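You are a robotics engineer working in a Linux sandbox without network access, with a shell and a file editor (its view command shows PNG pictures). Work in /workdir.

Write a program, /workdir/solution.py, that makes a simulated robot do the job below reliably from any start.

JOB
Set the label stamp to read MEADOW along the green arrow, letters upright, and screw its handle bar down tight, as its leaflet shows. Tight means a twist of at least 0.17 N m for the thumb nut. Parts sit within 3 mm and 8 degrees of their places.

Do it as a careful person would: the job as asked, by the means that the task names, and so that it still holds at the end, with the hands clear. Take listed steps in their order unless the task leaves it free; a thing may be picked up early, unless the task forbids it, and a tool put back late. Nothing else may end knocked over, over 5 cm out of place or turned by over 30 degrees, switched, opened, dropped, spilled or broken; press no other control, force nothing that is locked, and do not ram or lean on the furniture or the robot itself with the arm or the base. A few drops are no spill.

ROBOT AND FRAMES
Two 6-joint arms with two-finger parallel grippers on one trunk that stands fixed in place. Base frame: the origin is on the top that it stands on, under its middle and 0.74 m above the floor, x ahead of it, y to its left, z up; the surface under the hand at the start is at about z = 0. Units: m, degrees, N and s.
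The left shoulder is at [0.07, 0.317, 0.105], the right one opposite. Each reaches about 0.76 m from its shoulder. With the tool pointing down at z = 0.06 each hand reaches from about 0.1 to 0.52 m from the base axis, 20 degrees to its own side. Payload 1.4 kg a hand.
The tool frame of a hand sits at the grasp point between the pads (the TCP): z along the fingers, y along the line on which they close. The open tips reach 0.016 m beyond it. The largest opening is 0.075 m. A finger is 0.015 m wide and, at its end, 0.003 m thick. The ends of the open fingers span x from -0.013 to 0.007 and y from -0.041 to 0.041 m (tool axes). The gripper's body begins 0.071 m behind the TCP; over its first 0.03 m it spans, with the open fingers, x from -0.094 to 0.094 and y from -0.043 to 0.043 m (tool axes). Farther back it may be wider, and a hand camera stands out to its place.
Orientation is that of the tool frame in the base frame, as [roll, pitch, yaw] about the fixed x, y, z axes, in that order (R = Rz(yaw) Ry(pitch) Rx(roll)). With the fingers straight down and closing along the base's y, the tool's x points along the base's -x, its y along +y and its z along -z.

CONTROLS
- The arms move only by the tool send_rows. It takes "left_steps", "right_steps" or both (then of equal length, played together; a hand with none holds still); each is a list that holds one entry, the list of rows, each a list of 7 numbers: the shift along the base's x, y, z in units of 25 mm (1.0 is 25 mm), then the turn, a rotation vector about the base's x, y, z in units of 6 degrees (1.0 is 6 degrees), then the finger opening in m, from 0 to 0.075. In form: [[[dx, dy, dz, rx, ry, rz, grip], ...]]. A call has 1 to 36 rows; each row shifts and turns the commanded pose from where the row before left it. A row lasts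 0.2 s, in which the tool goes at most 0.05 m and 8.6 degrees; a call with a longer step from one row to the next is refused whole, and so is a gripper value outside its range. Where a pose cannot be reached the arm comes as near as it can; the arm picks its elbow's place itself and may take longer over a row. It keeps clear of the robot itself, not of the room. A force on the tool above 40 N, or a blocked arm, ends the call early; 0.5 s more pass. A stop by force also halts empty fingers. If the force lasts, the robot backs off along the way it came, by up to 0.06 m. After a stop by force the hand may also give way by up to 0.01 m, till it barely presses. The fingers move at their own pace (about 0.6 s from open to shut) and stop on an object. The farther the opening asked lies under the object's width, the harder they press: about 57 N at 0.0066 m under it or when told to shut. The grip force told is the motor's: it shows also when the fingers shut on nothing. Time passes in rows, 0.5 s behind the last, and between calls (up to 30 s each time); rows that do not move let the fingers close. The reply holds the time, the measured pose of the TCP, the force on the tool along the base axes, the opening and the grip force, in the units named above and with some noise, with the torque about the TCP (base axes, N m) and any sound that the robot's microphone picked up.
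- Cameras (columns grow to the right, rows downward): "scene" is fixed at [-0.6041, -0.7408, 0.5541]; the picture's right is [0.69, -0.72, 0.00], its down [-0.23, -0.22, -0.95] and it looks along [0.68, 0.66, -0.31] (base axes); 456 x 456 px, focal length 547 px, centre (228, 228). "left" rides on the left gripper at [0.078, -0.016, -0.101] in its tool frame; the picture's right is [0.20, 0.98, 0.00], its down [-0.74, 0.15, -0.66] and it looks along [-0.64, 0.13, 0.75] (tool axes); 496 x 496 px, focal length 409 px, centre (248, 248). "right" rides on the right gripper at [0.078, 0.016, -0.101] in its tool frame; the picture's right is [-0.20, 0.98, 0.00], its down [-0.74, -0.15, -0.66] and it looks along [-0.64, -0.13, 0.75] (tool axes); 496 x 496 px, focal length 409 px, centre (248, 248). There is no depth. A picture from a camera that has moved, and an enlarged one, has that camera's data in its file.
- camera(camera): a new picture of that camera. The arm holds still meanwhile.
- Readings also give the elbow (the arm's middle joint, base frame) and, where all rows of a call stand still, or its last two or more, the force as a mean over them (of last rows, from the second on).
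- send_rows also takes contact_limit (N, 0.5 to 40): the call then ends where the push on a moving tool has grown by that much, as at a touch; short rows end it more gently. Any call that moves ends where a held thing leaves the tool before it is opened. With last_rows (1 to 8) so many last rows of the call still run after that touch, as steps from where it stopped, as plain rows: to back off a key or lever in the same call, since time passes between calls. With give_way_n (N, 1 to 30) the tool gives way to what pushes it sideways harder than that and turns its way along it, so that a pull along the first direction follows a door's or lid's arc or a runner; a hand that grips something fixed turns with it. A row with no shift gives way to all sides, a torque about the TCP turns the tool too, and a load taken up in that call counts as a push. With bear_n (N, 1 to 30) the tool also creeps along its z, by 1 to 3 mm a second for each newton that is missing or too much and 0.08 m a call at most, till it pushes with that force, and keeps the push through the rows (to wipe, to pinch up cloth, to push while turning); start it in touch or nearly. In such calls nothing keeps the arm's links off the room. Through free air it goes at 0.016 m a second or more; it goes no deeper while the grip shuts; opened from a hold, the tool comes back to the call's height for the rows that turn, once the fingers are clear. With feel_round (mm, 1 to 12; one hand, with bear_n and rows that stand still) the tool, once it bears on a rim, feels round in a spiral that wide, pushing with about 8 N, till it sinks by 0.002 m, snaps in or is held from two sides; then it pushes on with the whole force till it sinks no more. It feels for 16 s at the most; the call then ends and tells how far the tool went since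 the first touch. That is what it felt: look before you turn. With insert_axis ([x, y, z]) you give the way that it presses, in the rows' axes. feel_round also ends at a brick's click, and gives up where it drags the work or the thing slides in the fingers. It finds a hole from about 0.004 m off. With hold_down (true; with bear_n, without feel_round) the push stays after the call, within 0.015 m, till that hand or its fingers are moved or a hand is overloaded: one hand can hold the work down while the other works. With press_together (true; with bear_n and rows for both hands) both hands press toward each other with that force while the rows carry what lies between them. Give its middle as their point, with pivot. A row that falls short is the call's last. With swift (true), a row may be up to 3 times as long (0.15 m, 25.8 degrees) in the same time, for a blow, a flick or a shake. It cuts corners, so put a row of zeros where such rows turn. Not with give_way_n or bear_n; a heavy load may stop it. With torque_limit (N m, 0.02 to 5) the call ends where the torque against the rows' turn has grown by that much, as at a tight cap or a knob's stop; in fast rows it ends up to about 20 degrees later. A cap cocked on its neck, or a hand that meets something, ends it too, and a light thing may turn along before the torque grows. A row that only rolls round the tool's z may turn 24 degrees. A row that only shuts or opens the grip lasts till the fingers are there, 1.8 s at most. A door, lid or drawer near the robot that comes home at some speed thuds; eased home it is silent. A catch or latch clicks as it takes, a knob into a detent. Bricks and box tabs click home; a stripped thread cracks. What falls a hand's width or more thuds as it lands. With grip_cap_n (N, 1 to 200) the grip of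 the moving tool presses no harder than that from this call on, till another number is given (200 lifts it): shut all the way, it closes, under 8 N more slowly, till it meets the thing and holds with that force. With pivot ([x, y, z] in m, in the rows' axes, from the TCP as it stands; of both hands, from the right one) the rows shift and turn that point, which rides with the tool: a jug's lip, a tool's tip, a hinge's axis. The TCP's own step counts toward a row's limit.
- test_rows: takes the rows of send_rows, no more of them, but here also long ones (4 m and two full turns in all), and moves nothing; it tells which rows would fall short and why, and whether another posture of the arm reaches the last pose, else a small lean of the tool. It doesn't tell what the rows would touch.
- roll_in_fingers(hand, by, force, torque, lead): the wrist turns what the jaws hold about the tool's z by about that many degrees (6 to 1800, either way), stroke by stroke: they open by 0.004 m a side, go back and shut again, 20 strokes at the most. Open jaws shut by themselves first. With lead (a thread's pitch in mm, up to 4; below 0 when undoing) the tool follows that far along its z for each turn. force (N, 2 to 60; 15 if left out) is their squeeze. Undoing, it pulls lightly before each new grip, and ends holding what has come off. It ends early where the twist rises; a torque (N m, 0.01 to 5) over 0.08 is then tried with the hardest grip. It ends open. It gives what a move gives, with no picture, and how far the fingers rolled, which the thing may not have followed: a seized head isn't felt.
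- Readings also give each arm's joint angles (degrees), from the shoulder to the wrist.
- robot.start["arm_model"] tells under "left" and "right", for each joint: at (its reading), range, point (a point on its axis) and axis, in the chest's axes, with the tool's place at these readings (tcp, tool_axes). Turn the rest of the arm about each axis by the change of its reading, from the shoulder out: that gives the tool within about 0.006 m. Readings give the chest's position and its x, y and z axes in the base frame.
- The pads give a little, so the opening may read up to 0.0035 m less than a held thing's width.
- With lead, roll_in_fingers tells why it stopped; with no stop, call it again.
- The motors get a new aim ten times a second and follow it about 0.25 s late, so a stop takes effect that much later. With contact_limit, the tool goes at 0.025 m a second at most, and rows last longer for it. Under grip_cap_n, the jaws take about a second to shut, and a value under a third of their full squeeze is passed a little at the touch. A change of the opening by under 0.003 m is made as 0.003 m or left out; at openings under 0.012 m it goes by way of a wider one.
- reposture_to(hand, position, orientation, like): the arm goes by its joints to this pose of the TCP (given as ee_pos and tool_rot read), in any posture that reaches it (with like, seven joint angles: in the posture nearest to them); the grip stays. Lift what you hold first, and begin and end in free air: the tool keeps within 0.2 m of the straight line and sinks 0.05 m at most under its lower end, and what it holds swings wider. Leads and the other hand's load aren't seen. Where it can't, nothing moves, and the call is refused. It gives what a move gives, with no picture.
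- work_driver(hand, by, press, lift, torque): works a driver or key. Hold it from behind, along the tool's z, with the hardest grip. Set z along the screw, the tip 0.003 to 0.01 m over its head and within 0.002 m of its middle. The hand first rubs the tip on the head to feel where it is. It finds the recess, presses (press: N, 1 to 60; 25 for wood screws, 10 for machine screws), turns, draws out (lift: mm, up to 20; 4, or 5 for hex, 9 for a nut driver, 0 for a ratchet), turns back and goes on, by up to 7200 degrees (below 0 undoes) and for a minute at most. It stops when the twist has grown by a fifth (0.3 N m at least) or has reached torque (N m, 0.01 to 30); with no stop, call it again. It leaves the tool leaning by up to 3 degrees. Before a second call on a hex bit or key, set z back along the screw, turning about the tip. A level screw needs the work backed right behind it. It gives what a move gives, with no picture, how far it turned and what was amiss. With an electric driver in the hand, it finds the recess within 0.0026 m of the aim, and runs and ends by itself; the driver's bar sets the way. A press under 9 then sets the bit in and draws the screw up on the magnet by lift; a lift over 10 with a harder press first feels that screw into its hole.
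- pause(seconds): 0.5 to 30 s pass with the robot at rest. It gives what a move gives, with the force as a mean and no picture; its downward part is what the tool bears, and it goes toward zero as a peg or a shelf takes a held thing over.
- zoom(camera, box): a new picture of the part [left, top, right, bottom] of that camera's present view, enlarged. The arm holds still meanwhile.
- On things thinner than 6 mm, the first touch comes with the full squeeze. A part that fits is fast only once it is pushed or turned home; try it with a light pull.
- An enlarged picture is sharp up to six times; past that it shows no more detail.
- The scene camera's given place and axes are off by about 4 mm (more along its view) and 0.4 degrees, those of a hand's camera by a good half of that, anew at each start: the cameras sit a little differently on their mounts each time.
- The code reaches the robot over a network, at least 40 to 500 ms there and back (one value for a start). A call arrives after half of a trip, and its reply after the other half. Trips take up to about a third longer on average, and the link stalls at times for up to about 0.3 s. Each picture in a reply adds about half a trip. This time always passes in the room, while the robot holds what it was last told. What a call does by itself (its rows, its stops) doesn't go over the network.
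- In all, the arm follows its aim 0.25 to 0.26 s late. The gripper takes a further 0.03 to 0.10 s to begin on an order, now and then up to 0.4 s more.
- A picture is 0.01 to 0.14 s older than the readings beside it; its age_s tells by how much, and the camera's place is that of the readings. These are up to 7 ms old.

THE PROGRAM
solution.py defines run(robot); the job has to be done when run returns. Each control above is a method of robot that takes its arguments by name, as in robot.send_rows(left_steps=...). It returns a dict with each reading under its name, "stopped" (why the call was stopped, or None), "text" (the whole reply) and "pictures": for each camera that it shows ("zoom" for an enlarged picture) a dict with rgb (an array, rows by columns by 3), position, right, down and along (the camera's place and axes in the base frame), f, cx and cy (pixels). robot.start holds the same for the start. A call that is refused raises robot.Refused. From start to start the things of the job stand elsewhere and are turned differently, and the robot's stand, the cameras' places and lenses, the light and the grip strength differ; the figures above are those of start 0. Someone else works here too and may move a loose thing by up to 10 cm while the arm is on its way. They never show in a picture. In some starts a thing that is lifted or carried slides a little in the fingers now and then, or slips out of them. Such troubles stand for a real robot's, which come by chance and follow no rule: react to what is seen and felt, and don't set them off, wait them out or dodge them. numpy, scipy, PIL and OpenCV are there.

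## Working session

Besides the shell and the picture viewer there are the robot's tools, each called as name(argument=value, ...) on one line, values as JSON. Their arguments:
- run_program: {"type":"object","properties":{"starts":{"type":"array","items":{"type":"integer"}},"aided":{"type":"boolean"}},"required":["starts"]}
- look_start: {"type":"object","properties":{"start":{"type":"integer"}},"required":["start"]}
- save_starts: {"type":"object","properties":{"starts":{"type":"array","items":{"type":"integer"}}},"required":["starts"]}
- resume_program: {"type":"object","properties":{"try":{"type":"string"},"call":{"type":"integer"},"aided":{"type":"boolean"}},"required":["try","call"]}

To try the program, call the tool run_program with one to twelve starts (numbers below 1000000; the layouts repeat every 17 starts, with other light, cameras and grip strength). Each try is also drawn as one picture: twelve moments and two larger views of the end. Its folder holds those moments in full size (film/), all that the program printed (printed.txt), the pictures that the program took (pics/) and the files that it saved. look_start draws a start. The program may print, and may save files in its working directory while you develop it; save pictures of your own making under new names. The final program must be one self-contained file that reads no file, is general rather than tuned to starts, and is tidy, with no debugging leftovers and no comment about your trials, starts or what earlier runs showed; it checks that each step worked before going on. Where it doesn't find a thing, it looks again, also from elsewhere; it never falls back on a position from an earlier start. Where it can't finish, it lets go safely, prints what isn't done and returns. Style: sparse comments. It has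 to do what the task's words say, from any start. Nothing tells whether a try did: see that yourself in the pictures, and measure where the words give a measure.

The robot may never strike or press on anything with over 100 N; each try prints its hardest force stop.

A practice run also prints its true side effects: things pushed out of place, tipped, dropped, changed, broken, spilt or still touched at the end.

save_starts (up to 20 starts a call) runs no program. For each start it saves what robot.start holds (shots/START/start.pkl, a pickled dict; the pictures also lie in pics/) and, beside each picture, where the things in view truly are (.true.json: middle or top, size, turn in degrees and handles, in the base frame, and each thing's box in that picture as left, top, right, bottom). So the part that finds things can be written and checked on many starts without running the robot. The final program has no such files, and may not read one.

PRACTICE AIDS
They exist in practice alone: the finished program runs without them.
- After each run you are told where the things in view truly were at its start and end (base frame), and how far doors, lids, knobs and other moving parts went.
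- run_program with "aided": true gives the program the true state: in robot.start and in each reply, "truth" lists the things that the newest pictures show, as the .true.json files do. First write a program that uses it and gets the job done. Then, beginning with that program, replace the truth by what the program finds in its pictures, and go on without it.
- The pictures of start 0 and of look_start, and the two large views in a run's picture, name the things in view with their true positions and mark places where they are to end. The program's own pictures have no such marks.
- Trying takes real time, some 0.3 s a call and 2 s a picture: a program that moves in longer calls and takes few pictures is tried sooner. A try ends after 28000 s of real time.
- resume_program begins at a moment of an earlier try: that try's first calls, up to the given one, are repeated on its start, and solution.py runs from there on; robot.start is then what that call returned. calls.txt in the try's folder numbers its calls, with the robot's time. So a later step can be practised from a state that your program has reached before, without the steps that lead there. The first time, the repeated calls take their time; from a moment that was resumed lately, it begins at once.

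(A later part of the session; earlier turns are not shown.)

```bash
cd /workdir; cat src/7_job.py
```

```text
# ---------------------------------------------------------------- picking up and setting down

class Handler(Finder):
    def stops(self, thing, ground, rests, step=30):
        """Poses in which the thing can be set down on free spots between the arms."""
        grid = np.array([shift(x, y) for x in np.arange(0.14, 0.47, 0.01) for y in np.arange(-0.35, 0.351, 0.01)])
        free = ground.room(grid, np.r_[ring(0.015, 0, n=6), ring(0.03, 0, n=10)], 6) > -1 * MM
        spots = []
        for p in sorted(grid[free & self.bare(grid[:, :3, 3]), :3, 3],
                        key=lambda p: max(norm(p - arm.chain.base) for arm in self.arms)):
            if all(norm(p - s) > 0.045 + 0.3 * abs(p[1]) for s in spots):
                spots.append(p)
        if not spots:
            raise Setback("no free spot on the table")
        stops = np.array([pose(rz(a), p) @ X for p in spots[:24] for a in range(0, 360, step) for X in rests])
        return stops[ground.room(stops, thing.bulk, 10) > -1 * MM]

    def plan(self, thing, goals, lift):
        """The arm and grasp to pick the thing with, and where it goes: a goal, or a stop on the table for a new grasp."""
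        grasps, ground = GRASPS[thing.kind], self.ground(thing)
        here = grasp_costs(self.arms, grasps, thing.pose[None], ground, 0.012, 0.6)[0] + thing.shunned
        there = 1.5 * grasp_costs(self.arms, grasps, goals, self.ground(thing, *self.blocks), lift)
        there[:, :, ~grasps.final] = np.inf
        stops, costs, checked = np.zeros((0, 4, 4)), None, set()
        while len(checked) < 60:
            direct, to_go = here + there.min(0), there.min(0)
            onward = np.full((1, *here.shape), np.inf)
            if direct.min() > 9 and costs is None:
                rests = thing.rests()[:1 if thing.pose[2, 2] > 0.7 else 6]
                stops = self.stops(thing, ground, rests, 90 if thing.kind == "nut" else 30)
                costs = grasp_costs(self.arms, grasps, stops, ground, 0.012)
            for _ in range(4 if len(stops) else 0):
                onward = costs + 6 + (costs + to_go).min((1, 2), keepdims=True)
                to_go = np.minimum(to_go, onward.min(0))
            total = np.minimum(direct, here + onward.min(0))
            a, k = np.unravel_index(total.argmin(), total.shape)
            if np.isinf(total[a, k]):
                break
            arm, last = self.arms[a], total[a, k] == direct[a, k]
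            i = (there if last else onward)[:, a, k].argmin()
            self.use(arm)
            arm.opening = grasps.width[k] + PLAY
            if (a, k) not in checked:
                checked.add((a, k))
                here[a, k] += arm.cramped(thing.pose @ grasps.poses[k])
            elif (a, k, last, i) not in checked:
                checked.add((a, k, last, i))
                (there if last else costs)[i, a, k] += arm.cramped((goals if last else stops)[i] @ grasps.poses[k])
            else:
                return (arm, k, i, None) if last else (arm, k, None, stops[i])
        for other in self.standing(self.frame, self.holder, self.leaflet, thing):
            if norm(other.centre - thing.centre) < 0.1 and not other.carrier:
                other.lose(other.centre)
        thing.lose(thing.centre)
        raise Setback(f"no grasp brings the {thing.name} to its place")

    def confirm(self, arm, thing, planned):
        if not self.sight(arm, thing, [arm.see()], 0.012):
            thing.lose(carry(planned, thing.middle))
            raise Setback(f"the {thing.name} is not where it was")
        distance, angle = apart(planned, thing.pose)
        if distance > 0.012 or angle > 8:
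            raise Setback(f"the {thing.name} has moved")

    def close_on(self, arm, T, force):
        arm.settle(T, 0.6 * TIP, 0.9 * MM)
        if norm(arm.miss(T, 0.6 * TIP, arm.q)[:3]) > 5 * MM:
            raise Setback(f"the {arm.hand} hand does not get to its place")
        arm.grip(0, grip_cap_n=force)

    def pick(self, arm, thing, k):
        grasps, planned = GRASPS[thing.kind], thing.pose
        grasp, width = grasps.poses[k], grasps.width[k]
        self.use(arm)
        arm.opening = width + PLAY
        self.travel(arm, arm.tool(arm.rise(planned @ grasp, 0.04)[-1]))
        self.confirm(arm, thing, planned)
        tried = np.outer([a is arm for a in self.arms], norm((grasps.poses - grasp).reshape(-1, 16)) < 0.3)
        thing.shunned = thing.shunned + 2.0 * tried
        T = thing.pose @ grasp
        arm.follow([*arm.rise(T, 0.025)[::-1], arm.joints(T)], 0.012)
        self.confirm(arm, thing, planned)
        self.close_on(arm, thing.pose @ grasp, grasps.force)
        if not width - 0.006 < arm.width < width + 0.004:
            thing.lose(thing.centre)
            raise Setback(f"missed the {thing.name}")
        arm.load, arm.grasp, arm.hold = thing, grasp, inv(arm.tool()) @ thing.pose
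        arm.hold[1, 3] -= carry(arm.hold, thing.middle)[1]
        arm.follow(arm.rise(arm.tool(), 0.03), 0.012)
        self.check_hold(arm)
        thing.shunned = thing.shunned - 2.0 * tried

    def release(self, arm):
        thing, arm.load = arm.load, None
        if thing:
            thing.put(arm.tool() @ arm.hold, 3 * MM, 4, 2 * MM, 3)
        arm.grip(max(arm.width, 0.024) + 0.016)
        arm.follow(arm.rise(arm.tool(), 0.033), 0.012)

    def set_down(self, arm, X, sure=True):
        thing = arm.load
        self.travel(arm, arm.tool(arm.rise(X @ inv(arm.hold), 0.03)[-1]))
        self.check_hold(arm, sure)
        T = X @ inv(arm.hold)
        T[2, 3] += max(2 * MM - carry(T, self.swept(arm)[:-len(thing.bulk)])[:, 2].min(), 0)
        arm.follow([*arm.rise(T, 0.02)[::-1], *arm.line(shift(z=-3 * MM) @ T, T)], 0.006, press=True)
        self.release(arm)
        thing.put(thing.flat(thing.pose), 3 * MM, 4)
        self.confirm(arm, thing, thing.pose)

    def put_aside(self, arm):
        """Sets the load down on a free spot: flat if the hand can, else as it hangs."""
        thing, ground = arm.load, self.ground()
        hanging = ry(-10) @ DOWN @ arm.hold[:3, :3]
        hanging = pose(hanging, -hanging @ thing.middle)
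        stops = self.stops(thing, ground, [*thing.rests(), shift(z=-carry(hanging, thing.points)[:, 2].min()) @ hanging])
        lifted = shift(z=4 * MM) @ stops
        costs = grasp_costs([arm], Grasps([inv(arm.hold)], arm.width), lifted, ground, 0.012, 0.6)[:, 0, 0]
        costs += 5 * (stops[:, 2, 2] < 0.7) + 30 * (np.abs(stops[:, 2, :3]).max(1) < 0.995)
        costs += 10 * norm(stops[:, :3, 3] - arm.tool()[:3, 3])
        if not np.isfinite(costs).any():
            raise Setback(f"nowhere to put the {thing.name}")
        self.set_down(arm, stops[costs.argmin()], False)

    def free_hands(self):
        """After a setback: sets down what a hand still holds, and lifts the open hand off."""
        arm = self.active
        arm.note(self.robot.pause(seconds=1))
        try:
            self.check_grip(arm)
        except Setback:
            pass
        if arm.load:
            self.put_aside(arm)
        elif not arm.opening:
            self.release(arm)

    def fetch(self, thing, places, lift):
        """Gets the thing into a hand, in a grasp that reaches one of the places, given in the frame."""
        for _ in range(6):
            arm, k, goal, stop = self.plan(thing, self.frame.pose @ places, lift)
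            self.pick(arm, thing, k)
            if stop is None:
                return arm, places[goal]
            self.set_down(arm, stop)
        raise Setback(f"found no good grasp of the {thing.name}")


# ---------------------------------------------------------------- the job

class Job(Handler):
    # The torque reading at which a nut is left; it includes the wrist's friction.
    TIGHT = 0.36
    NUT_SEAT = (COLLAR_TOP + BAR_THICK) * MM

    def __init__(self, robot):
        super().__init__(robot)
        self.proofread, self.tight = False, []

    def see_stamp(self, arm, views):
        """Takes the frame, and the bar once it is on, as landmarks."""
        return any([self.sight(arm, t, views) for t in (self.frame, self.bar) if t is self.frame or t.carrier])

    def sits(self, arm, thing, place, view, height):
        """Whether the thing shows on this place in the frame; if so, it is taken to ride there from now on."""
        thing.put(place, 0.6 * MM, 3, 4 * MM, 3, self.frame)
        if self.sight(arm, thing, self.with_close_up(arm, thing, view)[-1:]):
            d = gap(place, thing.seat)
            if norm(d[:2]) < 2 * MM and -8 * MM < d[2] < height and norm(d[3:5 if thing.kind == "nut" else 6]) < 6 * DEG:
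                return True
        thing.lose(thing.centre)
        return False

    def with_close_up(self, arm, thing, view):
        P = carry(inv(arm.camera()), thing.centre)
        return [view] if thing is self.bar else [view, self.close_up(arm, view, P, thing.radius + 0.016)]

    def line_up(self, arm, entry, clear, within):
        """Holds the load just over its entry pose, given in the frame, so that the shoulder alone lowers it there."""
        def target():
            return self.frame.pose @ entry @ inv(arm.hold)

        self.travel(arm, arm.tool(arm.rise(target(), clear)[-1]))
        for attempt in range(6):
            if not self.see_stamp(arm, self.check_hold(arm)):
                self.frame.loosen(2 * MM, 1)
                raise Setback("cannot make out the frame")
            distance, angle = apart(inv(arm.hold), arm.grasp)
            if distance > 8 * MM or angle > 12:
                raise Setback(f"the {arm.load.name} has slid in the fingers")
            if attempt == 0:
                arm.follow(arm.line(shift(z=5 * MM) @ target()), 0.008)
            if arm.settle(target(), arm.hold[:3, 3], within * (1 + attempt / 4), 5 * MM) and attempt:
                break
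        if norm(arm.miss(target(), arm.hold[:3, 3], arm.q)[:2]) > 3.5 * MM:
            raise Setback(f"cannot line the {arm.load.name} up")
        return target()

    def push(self, arm, T, depth):
        """Lowers the load from over its entry at T by depth and presses it home; gives how far short it stays."""
        point, home = arm.hold[:3, 3], shift(z=-depth) @ T
        q = arm.q.copy()
        while arm.miss(T, point, q)[2] < 3 * MM:
            q[1] += 0.05
        arm.follow([q, *arm.line(shift(z=-8 * MM) @ home, arm.tool(q))], 0.004, press=True)
        for size in (0.8, 1.5, 2.2):
            if -arm.miss(home, point, arm.q)[2] < 2 * MM:
                break
            aim, turn = arm.aim, np.linspace(0, 4 * np.pi, 17)
            arm.send([aim + size * np.array([0, 0.4, 0, np.sin(a), np.cos(a), 2 * np.sin(a / 2)]) for a in turn] + [aim])
        self.frame.loosen(0.7 * MM, 0.3)
        self.check_hold(arm, False)
        return (inv(self.frame.pose) @ arm.tool() @ arm.hold)[2, 3]

    def insert(self, thing, places, depth, clear, height=1.6 * MM):
        """Brings the thing down by depth onto one of the places, given in the frame, and checks that it sits there."""
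        self.find([self.frame, thing])
        place = min(places, key=lambda place: sum(apart(self.frame.pose @ place, thing.pose)))
        if apart(self.frame.pose @ place, thing.pose)[0] < 0.008:
            if self.inspect([(thing, place)], height):
                return
            self.find([thing])
        arm, place = self.fetch(thing, places, depth + 0.008)
        for _ in range(3):
            T = self.line_up(arm, shift(z=depth) @ place, clear, 0.5 * MM)
            if self.push(arm, T, depth) < place[2, 3] + 4 * MM:
                break
            arm.follow(arm.rise(arm.tool(), 0.025), 0.008)
        else:
            raise Setback(f"the {thing.name} does not go in")
        self.release(arm)
        view = arm.see()
        self.see_stamp(arm, [view])
        if not self.sits(arm, thing, place, view, height):
            raise Setback(f"the {thing.name} does not sit right")

    def inspect(self, seats, height):
        """Looks from up to three places whether each thing sits on its place."""
        used = set()
        for _ in range(3):
            arm = self.go_and_look(sum(self.around((self.frame.pose @ X)[:3, 3], 0.04) for _, X in seats), used)
            view = arm.see()
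            if self.see_stamp(arm, [view]):
                seats = [(thing, place) for thing, place in seats if not self.sits(arm, thing, place, view, height)]
            if not seats:
                return True
        return False

    def pocket(self, block):
        return shift((self.blocks.index(block) - 2.5) * POCKET_PITCH * MM, 0, -SHANK * MM)

    def set_letter(self, block):
        self.insert(block, self.pocket(block)[None], SHANK * MM, 0.022)

    def read_word(self):
        self.proofread = self.inspect([(block, self.pocket(block)) for block in self.blocks], 2.2 * MM)

    def set_bar(self):
        places = np.array([pose(rz(a), COLLAR_TOP * MM * EZ) for a in (0, 180)])
        self.insert(self.bar, places, (STUD_TOP - COLLAR_TOP) * MM, 0.015)

    def set_nut(self, nut):
        taken = [np.sign(other.seat[0, 3]) for other in self.nuts if other.carrier]
        places = [pose(rz(a), np.array([side * STUD_X, 0, STUD_TOP - 8]) * MM)
                  for side in (-1, 1) if side not in taken for a in range(0, 360, 15)]
        self.insert(nut, np.array(places), 8 * MM, 0.015, 4 * MM)

    def circle(self, nut):
        """The arm that can go farthest round the nut, and its tool poses there in clockwise order."""
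        ground, choices = self.ground(nut), []
        for lean in (0, 10, 20, 30):
            poses = np.array([tool_pose(-h, lean, 9 * MM * EZ, 4.5 * MM) for h in range(0, 360, 4)])
            costs = grasp_costs(self.arms, Grasps(poses, 24.6 * MM), self.upright(nut)[None], ground, 0.01)[0]
            for arm, blocked in zip(self.arms, np.isinf(costs)):
                order = np.roll(np.arange(len(poses)), -blocked.argmax())
                arc = max(np.split(order, np.flatnonzero(blocked[order])), key=len)[3:-2]
                choices.append((len(arc) * (1 - lean / 45) + 5 * (arm is self.active), arm, poses[arc]))
        _, arm, poses = max(choices, key=lambda choice: choice[0])
        if len(poses) < 12:
            raise Setback(f"cannot turn the {nut.name}")
        return arm, poses

    def see_nut(self, arm, nut):
        """Measures how far down its stud the nut is."""
        self.frame.loosen(0.5 * MM, 0.2)
        nut.loosen(0.15 * MM, 0, 0.6 * MM, 0.5)
        views = self.with_close_up(arm, nut, arm.see())
        self.see_stamp(arm, views)
        if not self.sight(arm, nut, views[-1:]):
            nut.lose(nut.centre)
            raise Setback(f"the {nut.name} is not on its stud")

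    def upright(self, nut):
        return pose(self.frame.pose[:3, :3], nut.pose[:3, 3])

    def screw(self, nut):
        """Runs the nut down in long, light strokes, then tightens it in short ones with a hard grip."""
        arm, grasps = self.circle(nut)
        self.use(arm)
        arm.opening, snug = 0.042, nut in self.tight
        rolls = arm.joints(self.upright(nut) @ grasps)[:, 5]
        middle = min(np.abs(rolls - 16).argmin(), len(grasps) - 9)
        T = self.upright(nut) @ grasps[middle if snug else 0]
        self.travel(arm, arm.tool(arm.rise(T, 0.025)[-1]))
        self.see_nut(arm, nut)
        for _ in range(50):
            path, first = arm.joints(self.upright(nut) @ grasps), middle if snug else 0
            at = np.abs(path[:, 5] - arm.q[5]).argmin()
            arm.follow(path[np.linspace(at, first, abs(at - first) + 1).round().astype(int)], 0.04 if at != first else 0.01)
            arm.take_aim()
            self.see_nut(arm, nut)
            self.close_on(arm, self.upright(nut) @ grasps[first], 200 if snug else 10)
            if not 0.02 < arm.width < 0.028:
                raise Setback(f"missed the {nut.name}")
            path, down = arm.joints(self.upright(nut) @ grasps), nut.seat[2, 3] < self.NUT_SEAT + 2 * MM
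            if snug:
                twist = self.tighten(arm, arm.joints(self.upright(nut) @ grasps[first:first + 9]))
            else:
                twist = arm.twist if arm.follow(path, torque_limit=0.1) else 0.2
            arm.grip(0.042)
            if snug and twist >= self.TIGHT:
                self.release(arm)
                if not down:
                    raise Setback(f"the {nut.name} jams before it is down")
                return self.tight.append(nut)
            snug = down and twist > 0.12
        raise Setback(f"the {nut.name} does not tighten")

    def tighten(self, arm, path):
        """Turns on in small steps till two readings in a row are high enough; gives the last twist."""
        steps = np.linspace(0, len(path) - 1, 2 * len(path) - 1)[1:]
        path = np.array([np.interp(steps, range(len(path)), column) for column in (path - path[0] + arm.q).T]).T
        for aim in arm.ahead(path)[0]:
            arm.send([aim] * 2)
            twist = arm.twist
            if twist >= self.TIGHT:
                arm.note(self.robot.pause(seconds=0.5))
                twist = (twist + arm.twist) / 2
            if twist >= self.TIGHT or arm.width < 0.0215:
                break
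        return twist

    def left_to_do(self):
        """The open steps in their order, as (words, action, arguments)."""
        steps = [(not self.surveyed, "finding the parts", self.survey)]
        steps += [(not b.carrier, f"setting the {b.name}", self.set_letter, b) for b in self.blocks]
        steps += [(not self.proofread, "checking the word", self.read_word),
                  (not self.bar.carrier, "laying the handle bar on", self.set_bar)]
        for nut in self.nuts:
            steps += [(not nut.carrier, f"putting the {nut.name} on", self.set_nut, nut),
                      (nut not in self.tight, f"tightening the {nut.name}", self.screw, nut)]
        if self.tight:
            first = self.tight[0]
            steps += [(self.tight.count(first) < 2, f"checking that the {first.name} is still tight", self.screw, first)]
        return [step[1:] for step in steps if step[0]]

    def attempt(self, action, *arguments):
        try:
            action(*arguments)
            return True
        except (Setback, self.robot.Refused) as setback:
            print("Setback:", setback)
            for arm in self.arms:
                arm.aim = arm.aim if isinstance(setback, Setback) else None
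            return False

    def work(self):
        tries = Counter()
        while self.left_to_do() and not any(arm.load for arm in self.arms):
            words, *step = self.left_to_do()[0]
            tries[words] += 1
            if tries[words] > 12:
                break
            if not self.attempt(*step):
                any(self.attempt(self.free_hands) for _ in range(3))
        for arm in sorted(self.arms, key=lambda arm: arm is not self.active):
            if arm.load:
                self.attempt(self.release, arm)
            self.attempt(self.park, arm)
        left = [words for words, *_ in self.left_to_do()]
        print("Not done: " + "; ".join(left) if left else "Done: the stamp reads MEADOW and both thumb nuts are tight.")


def run(robot):
    Job(robot).work()
```

```bash
cd /workdir; cat src/4_plan.py src/5_world.py
```

```text
# ---------------------------------------------------------------- grasps and room

class Grasps:
    """Tool poses in a part's frame, each with the part's width there and whether it can be set in place so."""

    def __init__(self, poses, width, final=True, cost=0.0, force=30):
        self.poses, self.force = np.array(poses), force
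        self.width, self.final, self.cost = (np.broadcast_to(v, len(poses)) for v in (width, final, cost))


def tool_pose(heading, lean, point, depth=0.0, aside=0.0):
    """The jaws close along a level axis, about which the tool leans; the fingertips reach `depth` past the point."""
    R = rz(heading) @ ry(-lean) @ DOWN
    return pose(R, point + R @ (np.array([aside, 0, depth]) - TIP))


def options(*ranges):
    return np.array(np.meshgrid(*ranges)).reshape(len(ranges), -1)


def block_grasps():
    heading, lean, aside = choices = options(range(0, 360, 90), range(-180, 180, 10), (-5, 0, 3))
    across = heading % 180 == 0
    final = across & (abs(lean - 10) <= 20) & (aside == 3 * ((heading == 180) & (lean < 20)))
    poses = [tool_pose(h, a, 25.5 * MM * EZ, 2 * MM * (s >= 0), s * MM) for h, a, s in choices.T]
    return Grasps(poses, np.where(across, 24 * MM, 20 * MM), final, aside ** 2 / 12)


def bar_grasps():
    heading, lean = choices = options(range(0, 360, 15), range(-130, 131, 10))
    askew = abs(heading % 180 - 90)
    poses = [tool_pose(h, a, 48 * MM * EZ, 9 * MM) for h, a in choices.T]
    return Grasps(poses, 29.6 * MM, (askew <= 30) & (abs(lean - 15) <= 15), askew / 12, 45)


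def nut_grasps():
    _, lean = choices = options(range(0, 360, 15), range(-180, 180, 10))
    poses = [tool_pose(h, a, 9 * MM * EZ, (5 - 2.5 * abs(np.sin(a * DEG))) * MM) for h, a in choices.T]
    return Grasps(poses, 24.6 * MM, abs(lean - 5) <= 5)


GRASPS = {"block": block_grasps(), "bar": bar_grasps(), "nut": nut_grasps()}
PLAY = 0.018


class Ground:
    """Heights of all that stands on the table, grown sideways by a few margins, and the way past the table's rim."""
    CELL, CORNER, SIZE = 0.002, np.array([-0.3, -0.9]), np.array([650, 900])

    def __init__(self, bodies, rim):
        height, outside = np.zeros(self.SIZE, np.float32), np.ones(self.SIZE, np.uint8)
        for P in sorted(bodies, key=lambda P: P[:, 2].max()):
            self.paint(height, P, float(P[:, 2].max()))
        self.grown = {m: cv2.dilate(height, cv2.getStructuringElement(cv2.MORPH_ELLIPSE, (m + 1, m + 1)))
                      for m in (2, 6, 10, 20)}
        self.paint(outside, rim, 0)
        self.outside = cv2.distanceTransform(outside, cv2.DIST_L2, 3) * self.CELL

    def paint(self, grid, P, value):
        outline = cv2.convexHull(np.int32((P[:, 1::-1] - self.CORNER[::-1]) / self.CELL * 16))
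        cv2.fillConvexPoly(grid, outline, value, shift=4)

    def under(self, T, points, grid):
        P = np.float32(points) @ np.float32(T[..., :3, :3]).swapaxes(-1, -2) + np.float32(T[..., None, :3, 3])
        cell = np.clip(np.int32((P[..., :2] - np.float32(self.CORNER)) / self.CELL + 0.5), 0, self.SIZE - 1)
        return P[..., 2], grid[cell[..., 0], cell[..., 1]]

    def room(self, T, points, margin):
        """For each pose in T, the least height of the points over the grown ground."""
        return np.subtract(*self.under(T, points, self.grown[margin])).min(-1)

    def overhang(self, T, points):
        """How far the points reach past the table as far as it was seen; a wall may stand there."""
        return self.under(T, points, self.outside)[1].max(-1)

    def hand_cost(self, T, opening, camera):
        fingers, body = gripper_points(opening, camera)
        overhang = self.overhang(T, body)
        fits = (self.room(T, fingers, 2) > 1 * MM) & (self.room(T, body, 6) > 4 * MM) & (overhang < 0.07)
        cost = 3.0 * (self.room(T, fingers, 6) < 1 * MM) + 4.0 * (self.room(T, body, 10) < 8 * MM)
        return np.where(fits, cost + 1.5 * (self.room(T, body, 20) < 15 * MM) + 1000 * overhang, np.inf)


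def grasp_costs(arms, grasps, poses, ground, lift, slant=0.2):
    """What each grasp costs with the part at each pose: an array by pose, arm and grasp; inf where it is impossible."""
    up = poses[:, 2, :3] @ grasps.poses[:, :3, 1:3].transpose(2, 1, 0)
    pairs = np.argwhere((np.abs(up[0]) < slant) & (up[1] < -0.5))
    costs = np.full((len(poses), len(arms), len(grasps.poses)), np.inf)
    for part in np.array_split(pairs, len(pairs) // 3000 + 1):
        i, k = part.T
        T = poses[i] @ grasps.poses[k]
        awkward = (np.arccos(np.clip(-T[:, 2, 2], -1, 1)) / DEG / 18) ** 2 + (T[:, 2, 1] / 0.15) ** 2 + grasps.cost[k]
        for a, arm in enumerate(arms):
            q = arm.joints(T)
            margin = np.minimum(arm.chain.margin(q), arm.chain.margin(arm.joints(shift(z=lift) @ T)))
            stretch = np.maximum(q[:, 1] - 55, 0) / 15 + np.maximum(-arm.side * q[:, 0] - 62, 0) / 4
            for width in np.unique(grasps.width):
                ok = (margin > 2.5) & (grasps.width[k] == width)
                room = ground.hand_cost(T[ok], width + PLAY, arm.mount[:3, 3])
                costs[i[ok], a, k[ok]] = room + awkward[ok] + 4 / margin[ok] + stretch[ok]
    return costs


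# ---------------------------------------------------------------- looking and moving among the things

class Bench:
    def __init__(self, robot):
        self.robot, self.belief = robot, Belief()
        self.arms = [Arm(robot, hand, self.belief) for hand in ("left", "right")]
        self.active = self.arms[1]
        self.frame = Thing(self.belief, "stamp frame", "frame", frame_shape())
        self.holder = Thing(self.belief, "letter holder", "holder", holder_shape())
        self.leaflet = Thing(self.belief, "leaflet", "leaflet", leaflet_shape())
        self.blocks = [Thing(self.belief, "letter " + c, "block", block_shape(c), HUES[c]) for c in WORD]
        self.bar = Thing(self.belief, "handle bar", "bar", bar_shape())
        self.nuts = [Thing(self.belief, f"thumb nut {i}", "nut", nut_shape(), HUES["brass"]) for i in (1, 2)]
        self.parts = [*self.blocks, self.bar, *self.nuts]
        self.things = [self.frame, self.holder, self.leaflet, *self.parts]
        self.rim = np.vstack([ring(0.27, 0) + arm.chain.base for arm in self.arms])

    def standing(self, *but):
        return [t for t in self.things if t.known and t not in but and all(t is not arm.load for arm in self.arms)]

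    def ground(self, *but):
        bodies = [carry(t.pose, solid.points) for t in self.standing(*but) for solid in t.shape.solids]
        rim = np.vstack([self.rim, *bodies])
        bodies += [ring(r, z) * MM for r, z in ((47, 45), (36, 85), (20, 600))]
        bodies += [ring(38, 400) * MM + arm.chain.base for arm in self.arms]
        if self.bar.carrier and not self.frame.known:
            bodies.append(ring(0.12, 0.1) + self.frame.last)
        return Ground(bodies, rim)

    def screen(self, arm, views, thing, centre):
        """Tells the views what may hide the thing."""
        camera, tool = inv(arm.camera()), inv(arm.mount)
        blockers = [(solid, tool, 1.5 * MM) for solid in gripper_solids(arm.width)]
        if arm.load and arm.load is not thing:
            blockers += [(solid, tool @ arm.hold, 1.5 * MM) for solid in arm.load.shape.solids]
        for other in self.standing(thing, self.leaflet):
            if norm(other.centre - centre) < other.radius + thing.radius + 0.06 and other.carrier is not thing:
                blockers += [(solid, camera @ other.pose, 0.7 * MM) for solid in other.shape.solids
                             if solid.outside(carry(inv(other.pose), centre)) or thing.radius > 0.05]
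        for view in views:
            view.blockers = blockers

    def close_up(self, arm, view, P, radius):
        """An enlarged picture of a ball round the point P in the camera."""
        half = np.clip(view.f * radius / P[2], 42, view.size.min() / 2)
        u, v = np.clip(view.project(P), half, view.size - half)
        return arm.see([int(u - half), int(v - half), int(u + half), int(v + half)])

    def sight(self, arm, thing, views, drift=0.0):
        """Finds the thing near where it is thought to be, and learns from it. It may have shifted by `drift`."""
        self.screen(arm, views, thing, thing.centre)
        X, H = self.belief.expect(arm, thing)
        loose = H[:, thing.part] * drift * np.array([1, 1, 0, 0, 0, 0.5 / thing.radius])
        spread = H @ self.belief.P @ H.T * 4 + loose @ loose.T + np.diag([0.5 * MM] * 3 + [0.3 * DEG] * 3) ** 2
        upright, middle = X[:3, :3] @ thing.pose[2, :3], carry(X, thing.middle)
        reach = 3 + 1.5 * np.sqrt(np.linalg.eigvalsh(spread[:3, :3])[-1]) * views[0].f / max(middle[2], 0.05)
        doubt, step = min(np.sqrt(spread[3:, 3:].trace()) / DEG, 30), 0.1 / thing.radius
        turns = np.arange(-(doubt // step), doubt // step + 1) * step * DEG
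        starts = slide(views[0], thing.shape, [about(middle, rot(upright * a)) @ X for a in turns], reach)
        fits = [Fit(views, thing.shape, Y, X, spread) for Y in [X] + [Y for _, Y in starts[:2]]]
        fit = max(fits, key=lambda fit: fit.share)
        if fit.share < 0.68 or fit.count < (30 if drift else 20):
            return False
        return self.learn(arm, thing, fit, 25 if drift else 60) or (drift > 0 and self.adopt(arm, thing, fit))

    def learn(self, arm, thing, fit, limit):
        """Takes the fit into the belief unless it is too far from what was expected."""
        noise = np.linalg.inv(fit.info + np.diag([1 / 0.05] * 3 + [1.0] * 3) ** 2)
        seen = nudge(fit.X, noise @ fit.pull)
        if self.belief.surprise(arm, thing, seen, noise) > limit:
            return False
        self.belief.update(arm, thing, seen, noise)
        arm.tuned = True
        return True

    def adopt(self, arm, thing, fit):
        """Gives the thing a new place: flat on the table if the fit allows, else on or against something."""
        X, last = arm.camera() @ fit.X, thing.centre if thing.known else thing.last
        thing.put(thing.flat(X), 0.03, 20)
        if self.learn(arm, thing, fit, 25) or (thing.kind == "nut" and self.sight(arm, thing, fit.views)):
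            return True
        thing.put(X, 0.02, 10, 0.02, 10)
        propped = self.ground(thing, self.leaflet).room(X, thing.points, 20)
        if thing in self.parts and last is not None and carry(X, thing.points)[:, 2].min() > -6 * MM and propped < 6 * MM:
            return self.learn(arm, thing, fit, 25)
        thing.lose(last)
        return False

    def check_hold(self, arm, sure=True):
        """Measures how the load sits in the fingers, and gives the pictures."""
        thing, views = arm.load, [arm.see()]
        self.check_grip(arm)
        X = inv(arm.mount) @ arm.hold
        if thing.kind != "bar":
            views.append(self.close_up(arm, views[0], carry(X, thing.middle), thing.radius + 0.016))
        self.screen(arm, views, thing, carry(arm.tool() @ arm.hold, thing.middle))
        across, spread = arm.hold[1, :3], np.zeros((6, 6))
        spread[:3, :3] = (5 * MM) ** 2 * (np.eye(3) - 0.97 * np.outer(across, across))
        spread[3:, 3:] = (3 * DEG) ** 2 * (np.eye(3) + 8 * np.outer(across, across))

        def worth(fit):
            distance, angle = apart(X, fit.X)
            return fit.share - 0.18 * (distance > 3 * MM or angle > 5) - 0.2 * (fit.count < 30)

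        fits = [Fit(views[-1:], thing.shape, X, X, spread, reaches) for reaches in ((3, 2, 2), (9, 6, 4, 3, 2, 2))]
        if max(fit.share for fit in fits) < 0.88:
            swings = [inv(arm.mount) @ about(TIP / 2, ry(a) @ rz(b)) @ arm.hold
                      for a in range(-40, 41, 5) for b in ((0, -4, 4, -8, 8) if thing.kind == "bar" else (0,))]
            starts = slide(views[-1], thing.shape, swings, 0.1 * views[-1].f)
            fits += [Fit(views[-1:], thing.shape, Y, Y, spread, (14, 9, 6, 4, 3, 2, 2)) for _, Y in starts[:5]]
        fit = max(fits, key=worth)
        if worth(fit) > 0.62:
            arm.hold = arm.mount @ fit.X
        elif sure:
            raise Setback(f"cannot see how the {thing.name} is held")
        return views

    def check_grip(self, arm):
        if arm.load and arm.width < 0.008:
            thing, arm.load = arm.load, None
            thing.lose(carry(arm.tool() @ arm.hold, thing.middle))
            raise Setback(f"the {thing.name} slipped out")

    def swept(self, arm):
        points = list(gripper_points(arm.width if arm.load else max(arm.width, arm.opening), arm.mount[:3, 3]))
        if arm.load:
            points.append(carry(arm.hold, arm.load.bulk))
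        return np.vstack(points)

    def travel(self, arm, T, pace=0.04):
        """Goes up, across and down to the tool pose T; with the arm drawn in on the way if need be."""
        arm.take_aim()
        ground, points, here = self.ground(), self.swept(arm), arm.tool()
        if arm.chain.margin(arm.joints(T)) < -1:
            raise Setback(f"the {arm.hand} arm cannot reach")
        doubtful = []
        for level in (0.11, 0.14, 0.17, 0.08, 0.05):
            up, down = (arm.rise(A, max(level - carry(A, points)[:, 2].min(), 0.001)) for A in (here, T))
            for tuck in (None, (0, -2, -5, 0), arm.TUCKED[1:5], (-15, -5, -5, 0)):
                stops = [up[-1], *([np.r_[q[0], tuck, q[5]] for q in (up[-1], down[-1])] if tuck is not None else ()), down[-1]]
                across = np.vstack([np.linspace(a, b, int(np.abs(b - a).max() / 2) + 2) for a, b in zip(stops, stops[1:])])
                poses = np.array([arm.tool(q) for q in across])
                room = np.minimum(ground.room(poses, points, 20), ground.room(poses, points, 2) - 0.01)
                overhang = ground.overhang(poses, points)
                fault = (max(min(0.008, room[0] - 0.002, room[-1] - 0.002) - room.min(), 0)
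                         + max(overhang.max() - overhang[[0, -1]].max() - 0.003, 0)
                         + max(min(level - 0.01, 0.1) - min(carry(A, points)[:, 2].min() for A in poses), 0))
                way = np.array([*up, *across, *down[::-1], arm.joints(T)])
                if fault or level < 0.1:
                    doubtful.append((fault + 0.004 * (level < 0.1), way))
                elif self.open_way(arm, way):
                    return arm.follow(way, pace)
        for fault, way in sorted(doubtful, key=lambda way: way[0]):
            if fault < 0.012 and self.open_way(arm, way):
                return arm.follow(way, pace / 2)
        raise Setback(f"no free way for the {arm.hand} arm")

    def open_way(self, arm, way):
        length = np.cumsum(np.r_[0, norm(np.diff(way, axis=0))])
        checks = way[np.searchsorted(length, np.linspace(0.03, 0.999, 30) * length[-1])]
        return not arm.barred(np.clip(arm.ahead(checks)[0], arm.chain.low + 0.3, arm.chain.high - 0.3))

    def park(self, arm):
        q = arm.TUCKED + [50 * arm.side, 0, 0, 0, 0, 0]
        if np.abs(arm.q - q).max() > 5:
            self.travel(arm, arm.tool(q))

    def use(self, arm):
        self.active = arm
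        for other in self.arms:
            if other is not arm:
                self.park(other)
```

```bash
cd /workdir; cat src/6_find.py
```

```text
# ---------------------------------------------------------------- searching the table

CELL = 0.004
TABLE = np.stack(np.meshgrid(np.arange(-0.1, 0.9, CELL), np.arange(-0.8, 0.8, CELL), [0.0], indexing="ij"), -1)[:, :, 0]
PLACES = TABLE[::5, ::5].reshape(-1, 3) + 0.015 * EZ
LOOKOUTS = np.array([[base, shoulder, elbow, -5, yaw, roll] for base in range(-90, 91, 15)
                     for shoulder, elbow in ((-25, 25), (-12, 10), (0, -2), (20, -28), (35, -45))
                     for yaw, roll in ((0, 0), (-10, 55), (10, -55), (-8, 105), (8, -105))], float)

# Large things from above: rectangles in mm, painted in turn with how much table, wood and other colours speak for them.
PATTERNS = {
    "frame": [((-140, 140, -62, 62), (0.7, 0, -0.7)), ((-114, 114, -36, 36), (-1, 0, 1))],
    "holder": [((-100, 100, -80, 80), (0, -1, 0)), ((-78, 78, -58, 58), (-1, 1, 0))],
    "bar": [((-122, 122, -36, 36), (0.1, -0.5, 0)), ((-100, 100, -14, 14), (-0.5, 1, 0))],
    "leaflet": [((-250, 250, -30, 0), (1, 0, 0)), ((-250, 250, 0, 50), (2, 0, 0)), ((-210, 210, 0, 50), (-1.5, 0, 0.5))],
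}


class Snapshot:
    """A wide picture sorted by colour, with the camera's cast taken off by the table's hue."""

    def __init__(self, view, mask):
        r, g, b = np.moveaxis(np.log(view.img + 6), 2, 0)
        self.view, self.mask, self.hue = view, mask, np.complex64(0.87 * (r - b) + 1j * (g - (r + b) / 2))
        table = (np.abs(self.hue.imag - 0.23) < 0.13) & (np.abs(self.hue.real) < 0.4) & (mask > 0)
        if table.mean() > 0.05:
            self.hue += HUES["table"] - np.median(self.hue.real[table]) - 1j * np.median(self.hue.imag[table])
        table = np.abs(self.hue - HUES["table"]) < 0.08
        wood = (np.abs(np.angle(self.hue / HUES["wood"])) < 0.5) & (np.abs(np.abs(self.hue) - 0.38) < 0.22)
        self.classes = np.uint8(np.dstack([table, wood, ~table & ~wood, mask]) * mask[..., None] * 255)

    def shows_table(self, P):
        """Whether a fair part of these points in the camera show the table; at the leaflet's drawings they do not."""
        uv = self.view.project(P)
        near = self.view.sample(uv[None], self.classes)[0][self.view.inside(uv)].sum(0)
        return near[0] > 0.25 * near[3]

    def blobs(self, camera, hue):
        """Points in the camera where a patch of this hue has about the size of a small part."""
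        share = self.hue / hue
        like = (np.abs(share) > 0.55) & (np.abs(np.angle(share)) < (0.24 if hue.real > 0 else 0.45))
        like = cv2.morphologyEx(np.uint8(like) * self.mask, cv2.MORPH_CLOSE, np.ones((7, 7)))
        _, _, stats, centres = cv2.connectedComponentsWithStats(like)
        for i in np.argsort(-stats[1:, 4]) + 1:
            ray = self.view.ray(centres[i])
            P = ray * (camera[2, 3] - 0.02) / max(-camera[2, :3] @ ray, 0.01)
            if norm(P) < 0.56 and 130 < stats[i, 4] * (P[2] / self.view.f / MM) ** 2 < 2000:
                yield P


def from_above(view, classes, camera, height, steepest=0.33):
    """The shares of table, wood, other colours and all that is seen, on the level plane at this height."""
    P = carry(inv(camera), TABLE + height * EZ)
    uv = view.project(P)
    seen = (P[..., 2] > 0.02) & view.inside(uv) & (camera[2, 3] - height > steepest * norm(P))
    return view.sample(np.clip(uv, -1, 1e4), classes) * np.float32(seen[..., None] / 255)


def match(top, pattern, step, turns=180):
    """The best few places of a pattern in a view from above, as (score, pose)."""
    half = int(np.hypot(*np.abs(pattern[0][0])[1:3]) * MM / CELL) + 8
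    padded = np.pad(np.float32(top[..., :3]), ((half, half), (half, half), (0, 0)))
    u, scores = np.arange(-half, half + 1) * CELL / MM, []
    for yaw in range(0, turns, step):
        kernel, w = np.zeros((len(u), len(u), 3), np.float32), (u[:, None] + 1j * u) * np.exp(-1j * yaw * DEG)
        for (x0, x1, y0, y1), weights in pattern:
            kernel[(x0 <= w.real) & (w.real < x1) & (y0 <= w.imag) & (w.imag < y1)] = weights
        scores.append(cv2.matchTemplate(padded, kernel, cv2.TM_CCORR) / kernel.max(2).sum())
    best, yaw = np.max(scores, 0), np.argmax(scores, 0) * step
    for _ in range(3):
        at = np.unravel_index(best.argmax(), best.shape)
        yield best[at], pose(rz(yaw[at]), TABLE[at])
        best[norm(TABLE - TABLE[at]) < 0.06] = 0


class Finder(Bench):
    LOOSE = np.diag([0.02] * 3 + [12 * DEG] * 3) ** 2

    def __init__(self, robot):
        super().__init__(robot)
        self.album, self.chart, self.blind, self.surveyed = [], np.zeros((*TABLE.shape[:2], 4)), True, False
        view = View(robot.start["pictures"]["scene"])
        shot = Snapshot(view, np.ones(view.rgb.shape[:2], np.uint8))
        self.widen_rim(from_above(view, shot.classes, view.told, 0, 0.2))

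    def widen_rim(self, top):
        table = cv2.morphologyEx(np.uint8(top[..., 0] > 0.5), cv2.MORPH_OPEN, np.ones((7, 7)))
        points = np.vstack([self.rim, TABLE[table > 0]])
        self.rim = points[ConvexHull(points[:, :2]).vertices]

    def open_part(self, arm, view, things=()):
        """The pixels that neither the gripper nor one of these things covers."""
        mask = np.ones(view.rgb.shape[:2], np.uint8)
        bodies = [carry(inv(arm.mount), solid.points) for solid in gripper_solids(arm.width)]
        bodies += [carry(inv(arm.camera()) @ t.pose, solid.points) for t in things for solid in t.shape.solids]
        for P in bodies:
            if P[:, 2].min() > 0.005:
                cv2.fillConvexPoly(mask, cv2.convexHull(np.int32(view.project(P))), 0)
        return cv2.erode(mask, np.ones((9, 9)))

    def coverage(self, camera, view, mask):
        """How well a small part would show at each place."""
        P = carry(inv(camera), PLACES)
        uv, distance = view.project(P), norm(P)
        u, v = np.int32(np.clip(uv, 0, view.size - 1)).T
        steep = np.clip((camera[2, 3] / distance - 0.42) / 0.2, 0, 1)
        return mask[v, u] * view.inside(uv, 25) * steep * np.clip((0.56 - distance) / 0.15, 0, 1)

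    def go_and_look(self, weight, used, arms=None):
        """Takes the arm and posture that show most of the weighted places."""
        ground, choices = self.ground(), []
        for arm in arms or self.arms:
            mask = cv2.erode(self.open_part(arm, arm.view), np.ones((31, 31)))
            poses, points = np.array([arm.tool(q) for q in LOOKOUTS]), self.swept(arm)
            free = (ground.room(poses, points, 20) > 0.03) & (ground.overhang(poses, points) == 0)
            for i in np.flatnonzero(free & (LOOKOUTS[:, 1] <= (0 if self.blind else 90))):
                way = np.abs(LOOKOUTS[i] - arm.q) @ [1, 1, 1, 0, 0, 0.4] + 150 * (arm is not self.active)
                gain = weight @ self.coverage(poses[i] @ arm.mount, arm.view, mask) / (200 + way)
                choices.append((gain * ((arm, i) not in used), arm, i))
        _, arm, i = max(choices, key=lambda choice: choice[0])
        used.add((arm, i))
        self.use(arm)
        arm.opening = arm.WIDE
        self.travel(arm, arm.tool(LOOKOUTS[i]))
        return arm

    def identify(self, arm, thing, views, groups, reach):
        """Tries groups of poses in turn and gives the first fit that is good in spite of its look-alikes, or None."""
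        def best(starts, reaches):
            fits = [Fit(views, thing.shape, X, X, self.LOOSE, reaches) for X in starts]
            return max(fits, key=lambda fit: fit.share if fit.share < 0.78 else 1 + (fit.share - 0.7) * fit.count)

        for poses in groups:
            starts = slide(views[0], thing.shape, inv(arm.camera()) @ poses, reach)
            if starts and starts[0][0] > 0.2:
                fit = best([X for _, X in starts[:5]], (reach // 7, reach // 10, 6, 4, 3, 2, 2))
                if fit.share > 0.45:
                    fit = best([fit.X @ twin for twin in TWINS[thing.kind]], (reach // 8, 6, 4, 3, 2, 2))
                if fit.share > 0.78 and fit.count > 0.45 * thing.shape.visible(fit.X)[:, 9].sum():
                    return fit
        return None

    def likely(self, arm, shot, thing, surround):
        """Whether the thing may lie amid these points: in reach, and on the table unless it fell onto something."""
        centre = surround.mean(0)
        fell = thing.last is not None and any(norm(t.centre - centre) < t.radius for t in self.standing(self.leaflet))
        near = centre[0] > -0.1 and min(norm(centre - a.chain.base) for a in self.arms) < 0.68
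        return near and (fell or shot.shows_table(carry(inv(arm.camera()), surround)))

    def spot_small(self, arm, shot, thing, zooms):
        """Gives the places where the thing may lie, if it is not made out at any."""
        camera, leads = arm.camera(), []
        for P in shot.blobs(camera, thing.hue):
            centre = carry(camera, P)
            if not self.likely(arm, shot, thing, centre + ring(0.03, 0, n=24)):
                continue
            if arm.tuned and any(norm(t.centre - centre) < 0.018 for t in self.standing(thing) if t.hue):
                continue
            key = next((key for key in zooms if norm(key - P) < 0.008), tuple(P))
            zooms[key] = zooms.get(key) or self.close_up(arm, shot.view, P, 0.035)
            self.screen(arm, [zooms[key]], thing, centre)
            groups = []
            for rest in thing.rests():
                head = carry(rest, [0, 0, thing.points[:, 2].max() - 0.007])
                at = camera[:3, 3] + (centre - camera[:3, 3]) * (camera[2, 3] - head[2]) / (camera[2, 3] - centre[2])
                turns = (0,) if thing.kind == "nut" and abs(rest[2, 2]) > 0.5 else range(0, 360, 15)
                groups.append([pose(rz(a), at) @ shift(*-head) @ rest for a in turns])
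            lying = groups[1] + groups[5] if thing.kind == "nut" else sum(groups[1:], [])
            fit = self.identify(arm, thing, [zooms[key]], [groups[0], lying], 120)
            same = [t for t in self.standing() if t.hue == thing.hue and not t.carrier]
            if fit and not any(self.recognise(arm, t, fit) for t in same) and self.adopt(arm, thing, fit):
                return []
            leads.append(centre)
        return leads

    def recognise(self, arm, thing, fit):
        """Whether the fit shows this known thing. A nut's spin cannot be seen, so it is taken over."""
        if thing.kind == "nut":
            D = inv(fit.X) @ inv(arm.camera()) @ thing.pose
            fit.spin(bearing(D[:3, 0]))
        return self.learn(arm, thing, fit, 30)

    def spot_large(self, arm, shot, thing):
        camera, leads = arm.camera(), []
        top = {"frame": PLATE_TOP, "holder": 18, "bar": BAR_THICK}[thing.kind] * MM
        for lift in (0, 0.04) if thing is self.bar and thing.last is not None else (0,):
            for score, X in match(from_above(shot.view, shot.classes, camera, top + lift), PATTERNS[thing.kind], 4):
                (x0, x1, y0, y1), _ = PATTERNS[thing.kind][0]
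                surround = carry(X, corners(np.linspace(x0, x1, 12), (y0, y1), (top / MM,)) * MM)
                if score < 0.3 or not self.likely(arm, shot, thing, surround):
                    continue
                self.screen(arm, [shot.view], thing, X[:3, 3])
                groups = [[shift(z=lift) @ X @ pose(rz(a + b)) @ rest for a in (-5, -2.5, 0, 2.5, 5) for b in (0, 180)]
                          for rest in thing.rests()[:1 if thing.last is None else 2]]
                fit = self.identify(arm, thing, [shot.view], groups, 42)
                if fit and self.adopt(arm, thing, fit):
                    return []
                leads += [X[:3, 3]] * int(score > 0.4)
        return leads

    def update_chart(self):
        """Lays the pictures so far on the table, by what is now known of the arms, and seeks the leaflet's foot."""
        self.chart[:] = 0
        for arm, q, classes in self.album:
            if arm.tuned:
                self.chart += from_above(arm.view, classes, arm.tool(q) @ arm.mount, 0)
        if arm.tuned:
            self.widen_rim(from_above(arm.view, classes, arm.camera(), 0, 0.5))
        score, X = next(match(self.chart / np.maximum(self.chart[..., 3:], 1), PATTERNS["leaflet"], 3, 360))
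        if score > 0.6:
            self.leaflet.put(X, 5 * MM, 2)
        self.blind &= not self.leaflet.known and len(self.album) < 14

    def look_round(self, arm):
        """Looks for all that is missing in a new picture. Gives how well each place showed, and leads to follow."""
        view, zooms = arm.see(), {}
        shot = Snapshot(view, self.open_part(arm, view))
        loose = [t for t in self.things if not t.carrier and t is not self.leaflet]
        for thing in loose:
            if thing.known and (arm.tuned or thing.radius > 0.05):
                if view.inside(view.project(carry(inv(arm.camera()), thing.centre)), 20):
                    self.sight(arm, thing, [view])
        leads = sum((self.spot_small(arm, shot, t, zooms) for t in loose if t.hue and not (t.known and arm.tuned)), [])
        leads += sum((self.spot_large(arm, shot, t) for t in loose if not t.hue and not t.known), [])
        leads = [p for p in leads if all(norm(p - t.centre) > 0.015 + 0.7 * t.radius for t in self.standing(self.leaflet))]
        if not self.surveyed:
            self.album.append((arm, arm.q, shot.classes))
            self.update_chart()
        mask = cv2.erode(self.open_part(arm, view, self.standing(self.leaflet)), np.ones((21, 21)))
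        return self.coverage(arm.camera(), view, mask), leads

    def around(self, point, radius):
        return np.exp(-0.5 * (norm((PLACES - point)[:, :2]) / radius) ** 2)

    def find(self, needed, wanted=()):
        """Looks from one place after another, first where a missing thing last was."""
        r = np.min([norm(PLACES - arm.chain.base) for arm in self.arms], axis=0)
        reachable = (r > 0.06) * np.clip((0.66 - r) / 0.1, 0, 1) * np.clip(PLACES[:, 0] / 0.1 + 0.2, 0.03, 1)
        unseen, leads, followed, used = np.ones(len(PLACES)), [], [], set()
        for count in range(45):
            missing = [t for t in (*needed, *(wanted if count < 18 else ())) if not t.known]
            if not missing:
                return
            weight = sum(np.exp(-(PLACES[:, 1] / 0.6) ** 4) if t.last is None else
                         0.01 + self.around(t.last, 0.07) + 0.1 * self.around(t.last, 0.2) for t in missing) / len(missing)
            leads = [p for p in leads if sum(norm(p - before) < 0.05 for before in followed) < 2][:1]
            followed += leads
            weight = reachable * weight * unseen + sum(4 * self.around(p, 0.06) for p in leads)
            try:
                arm = self.go_and_look(weight, used) if count else self.active
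            except Setback:
                continue
            shown, leads = self.look_round(arm)
            unseen *= 1 - 0.85 * shown
        if not all(t.known for t in needed):
            raise Setback("cannot find the " + ", the ".join(t.name for t in needed if not t.known))

    def survey(self):
        for arm in self.arms:
            for base in (0, -25, 25, -50):
                if arm.find_mount():
                    break
                self.travel(arm, arm.tool(arm.TUCKED + [base * arm.side, 0, 0, 0, 0, 0]))
        self.find([self.frame, *self.parts], [self.holder, self.leaflet])
        for arm in sorted(self.arms, key=lambda arm: arm is not self.active):
            used = set()
            for place in (-0.08, 0.08, 0):
                self.go_and_look(self.around(carry(self.frame.pose, place * EX), 0.06), used, [arm])
                self.look_round(arm)
        self.surveyed, self.blind = True, False

    def bare(self, points):
        """Whether the table was seen bare all round these points."""
        table = cv2.blur(np.float32(self.chart[..., 0] > 0.4 * self.chart[..., 3]), (15, 15))
        return table[tuple(np.int32((points - TABLE[0, 0])[:, :2] / CELL).T)] > 0.8
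```

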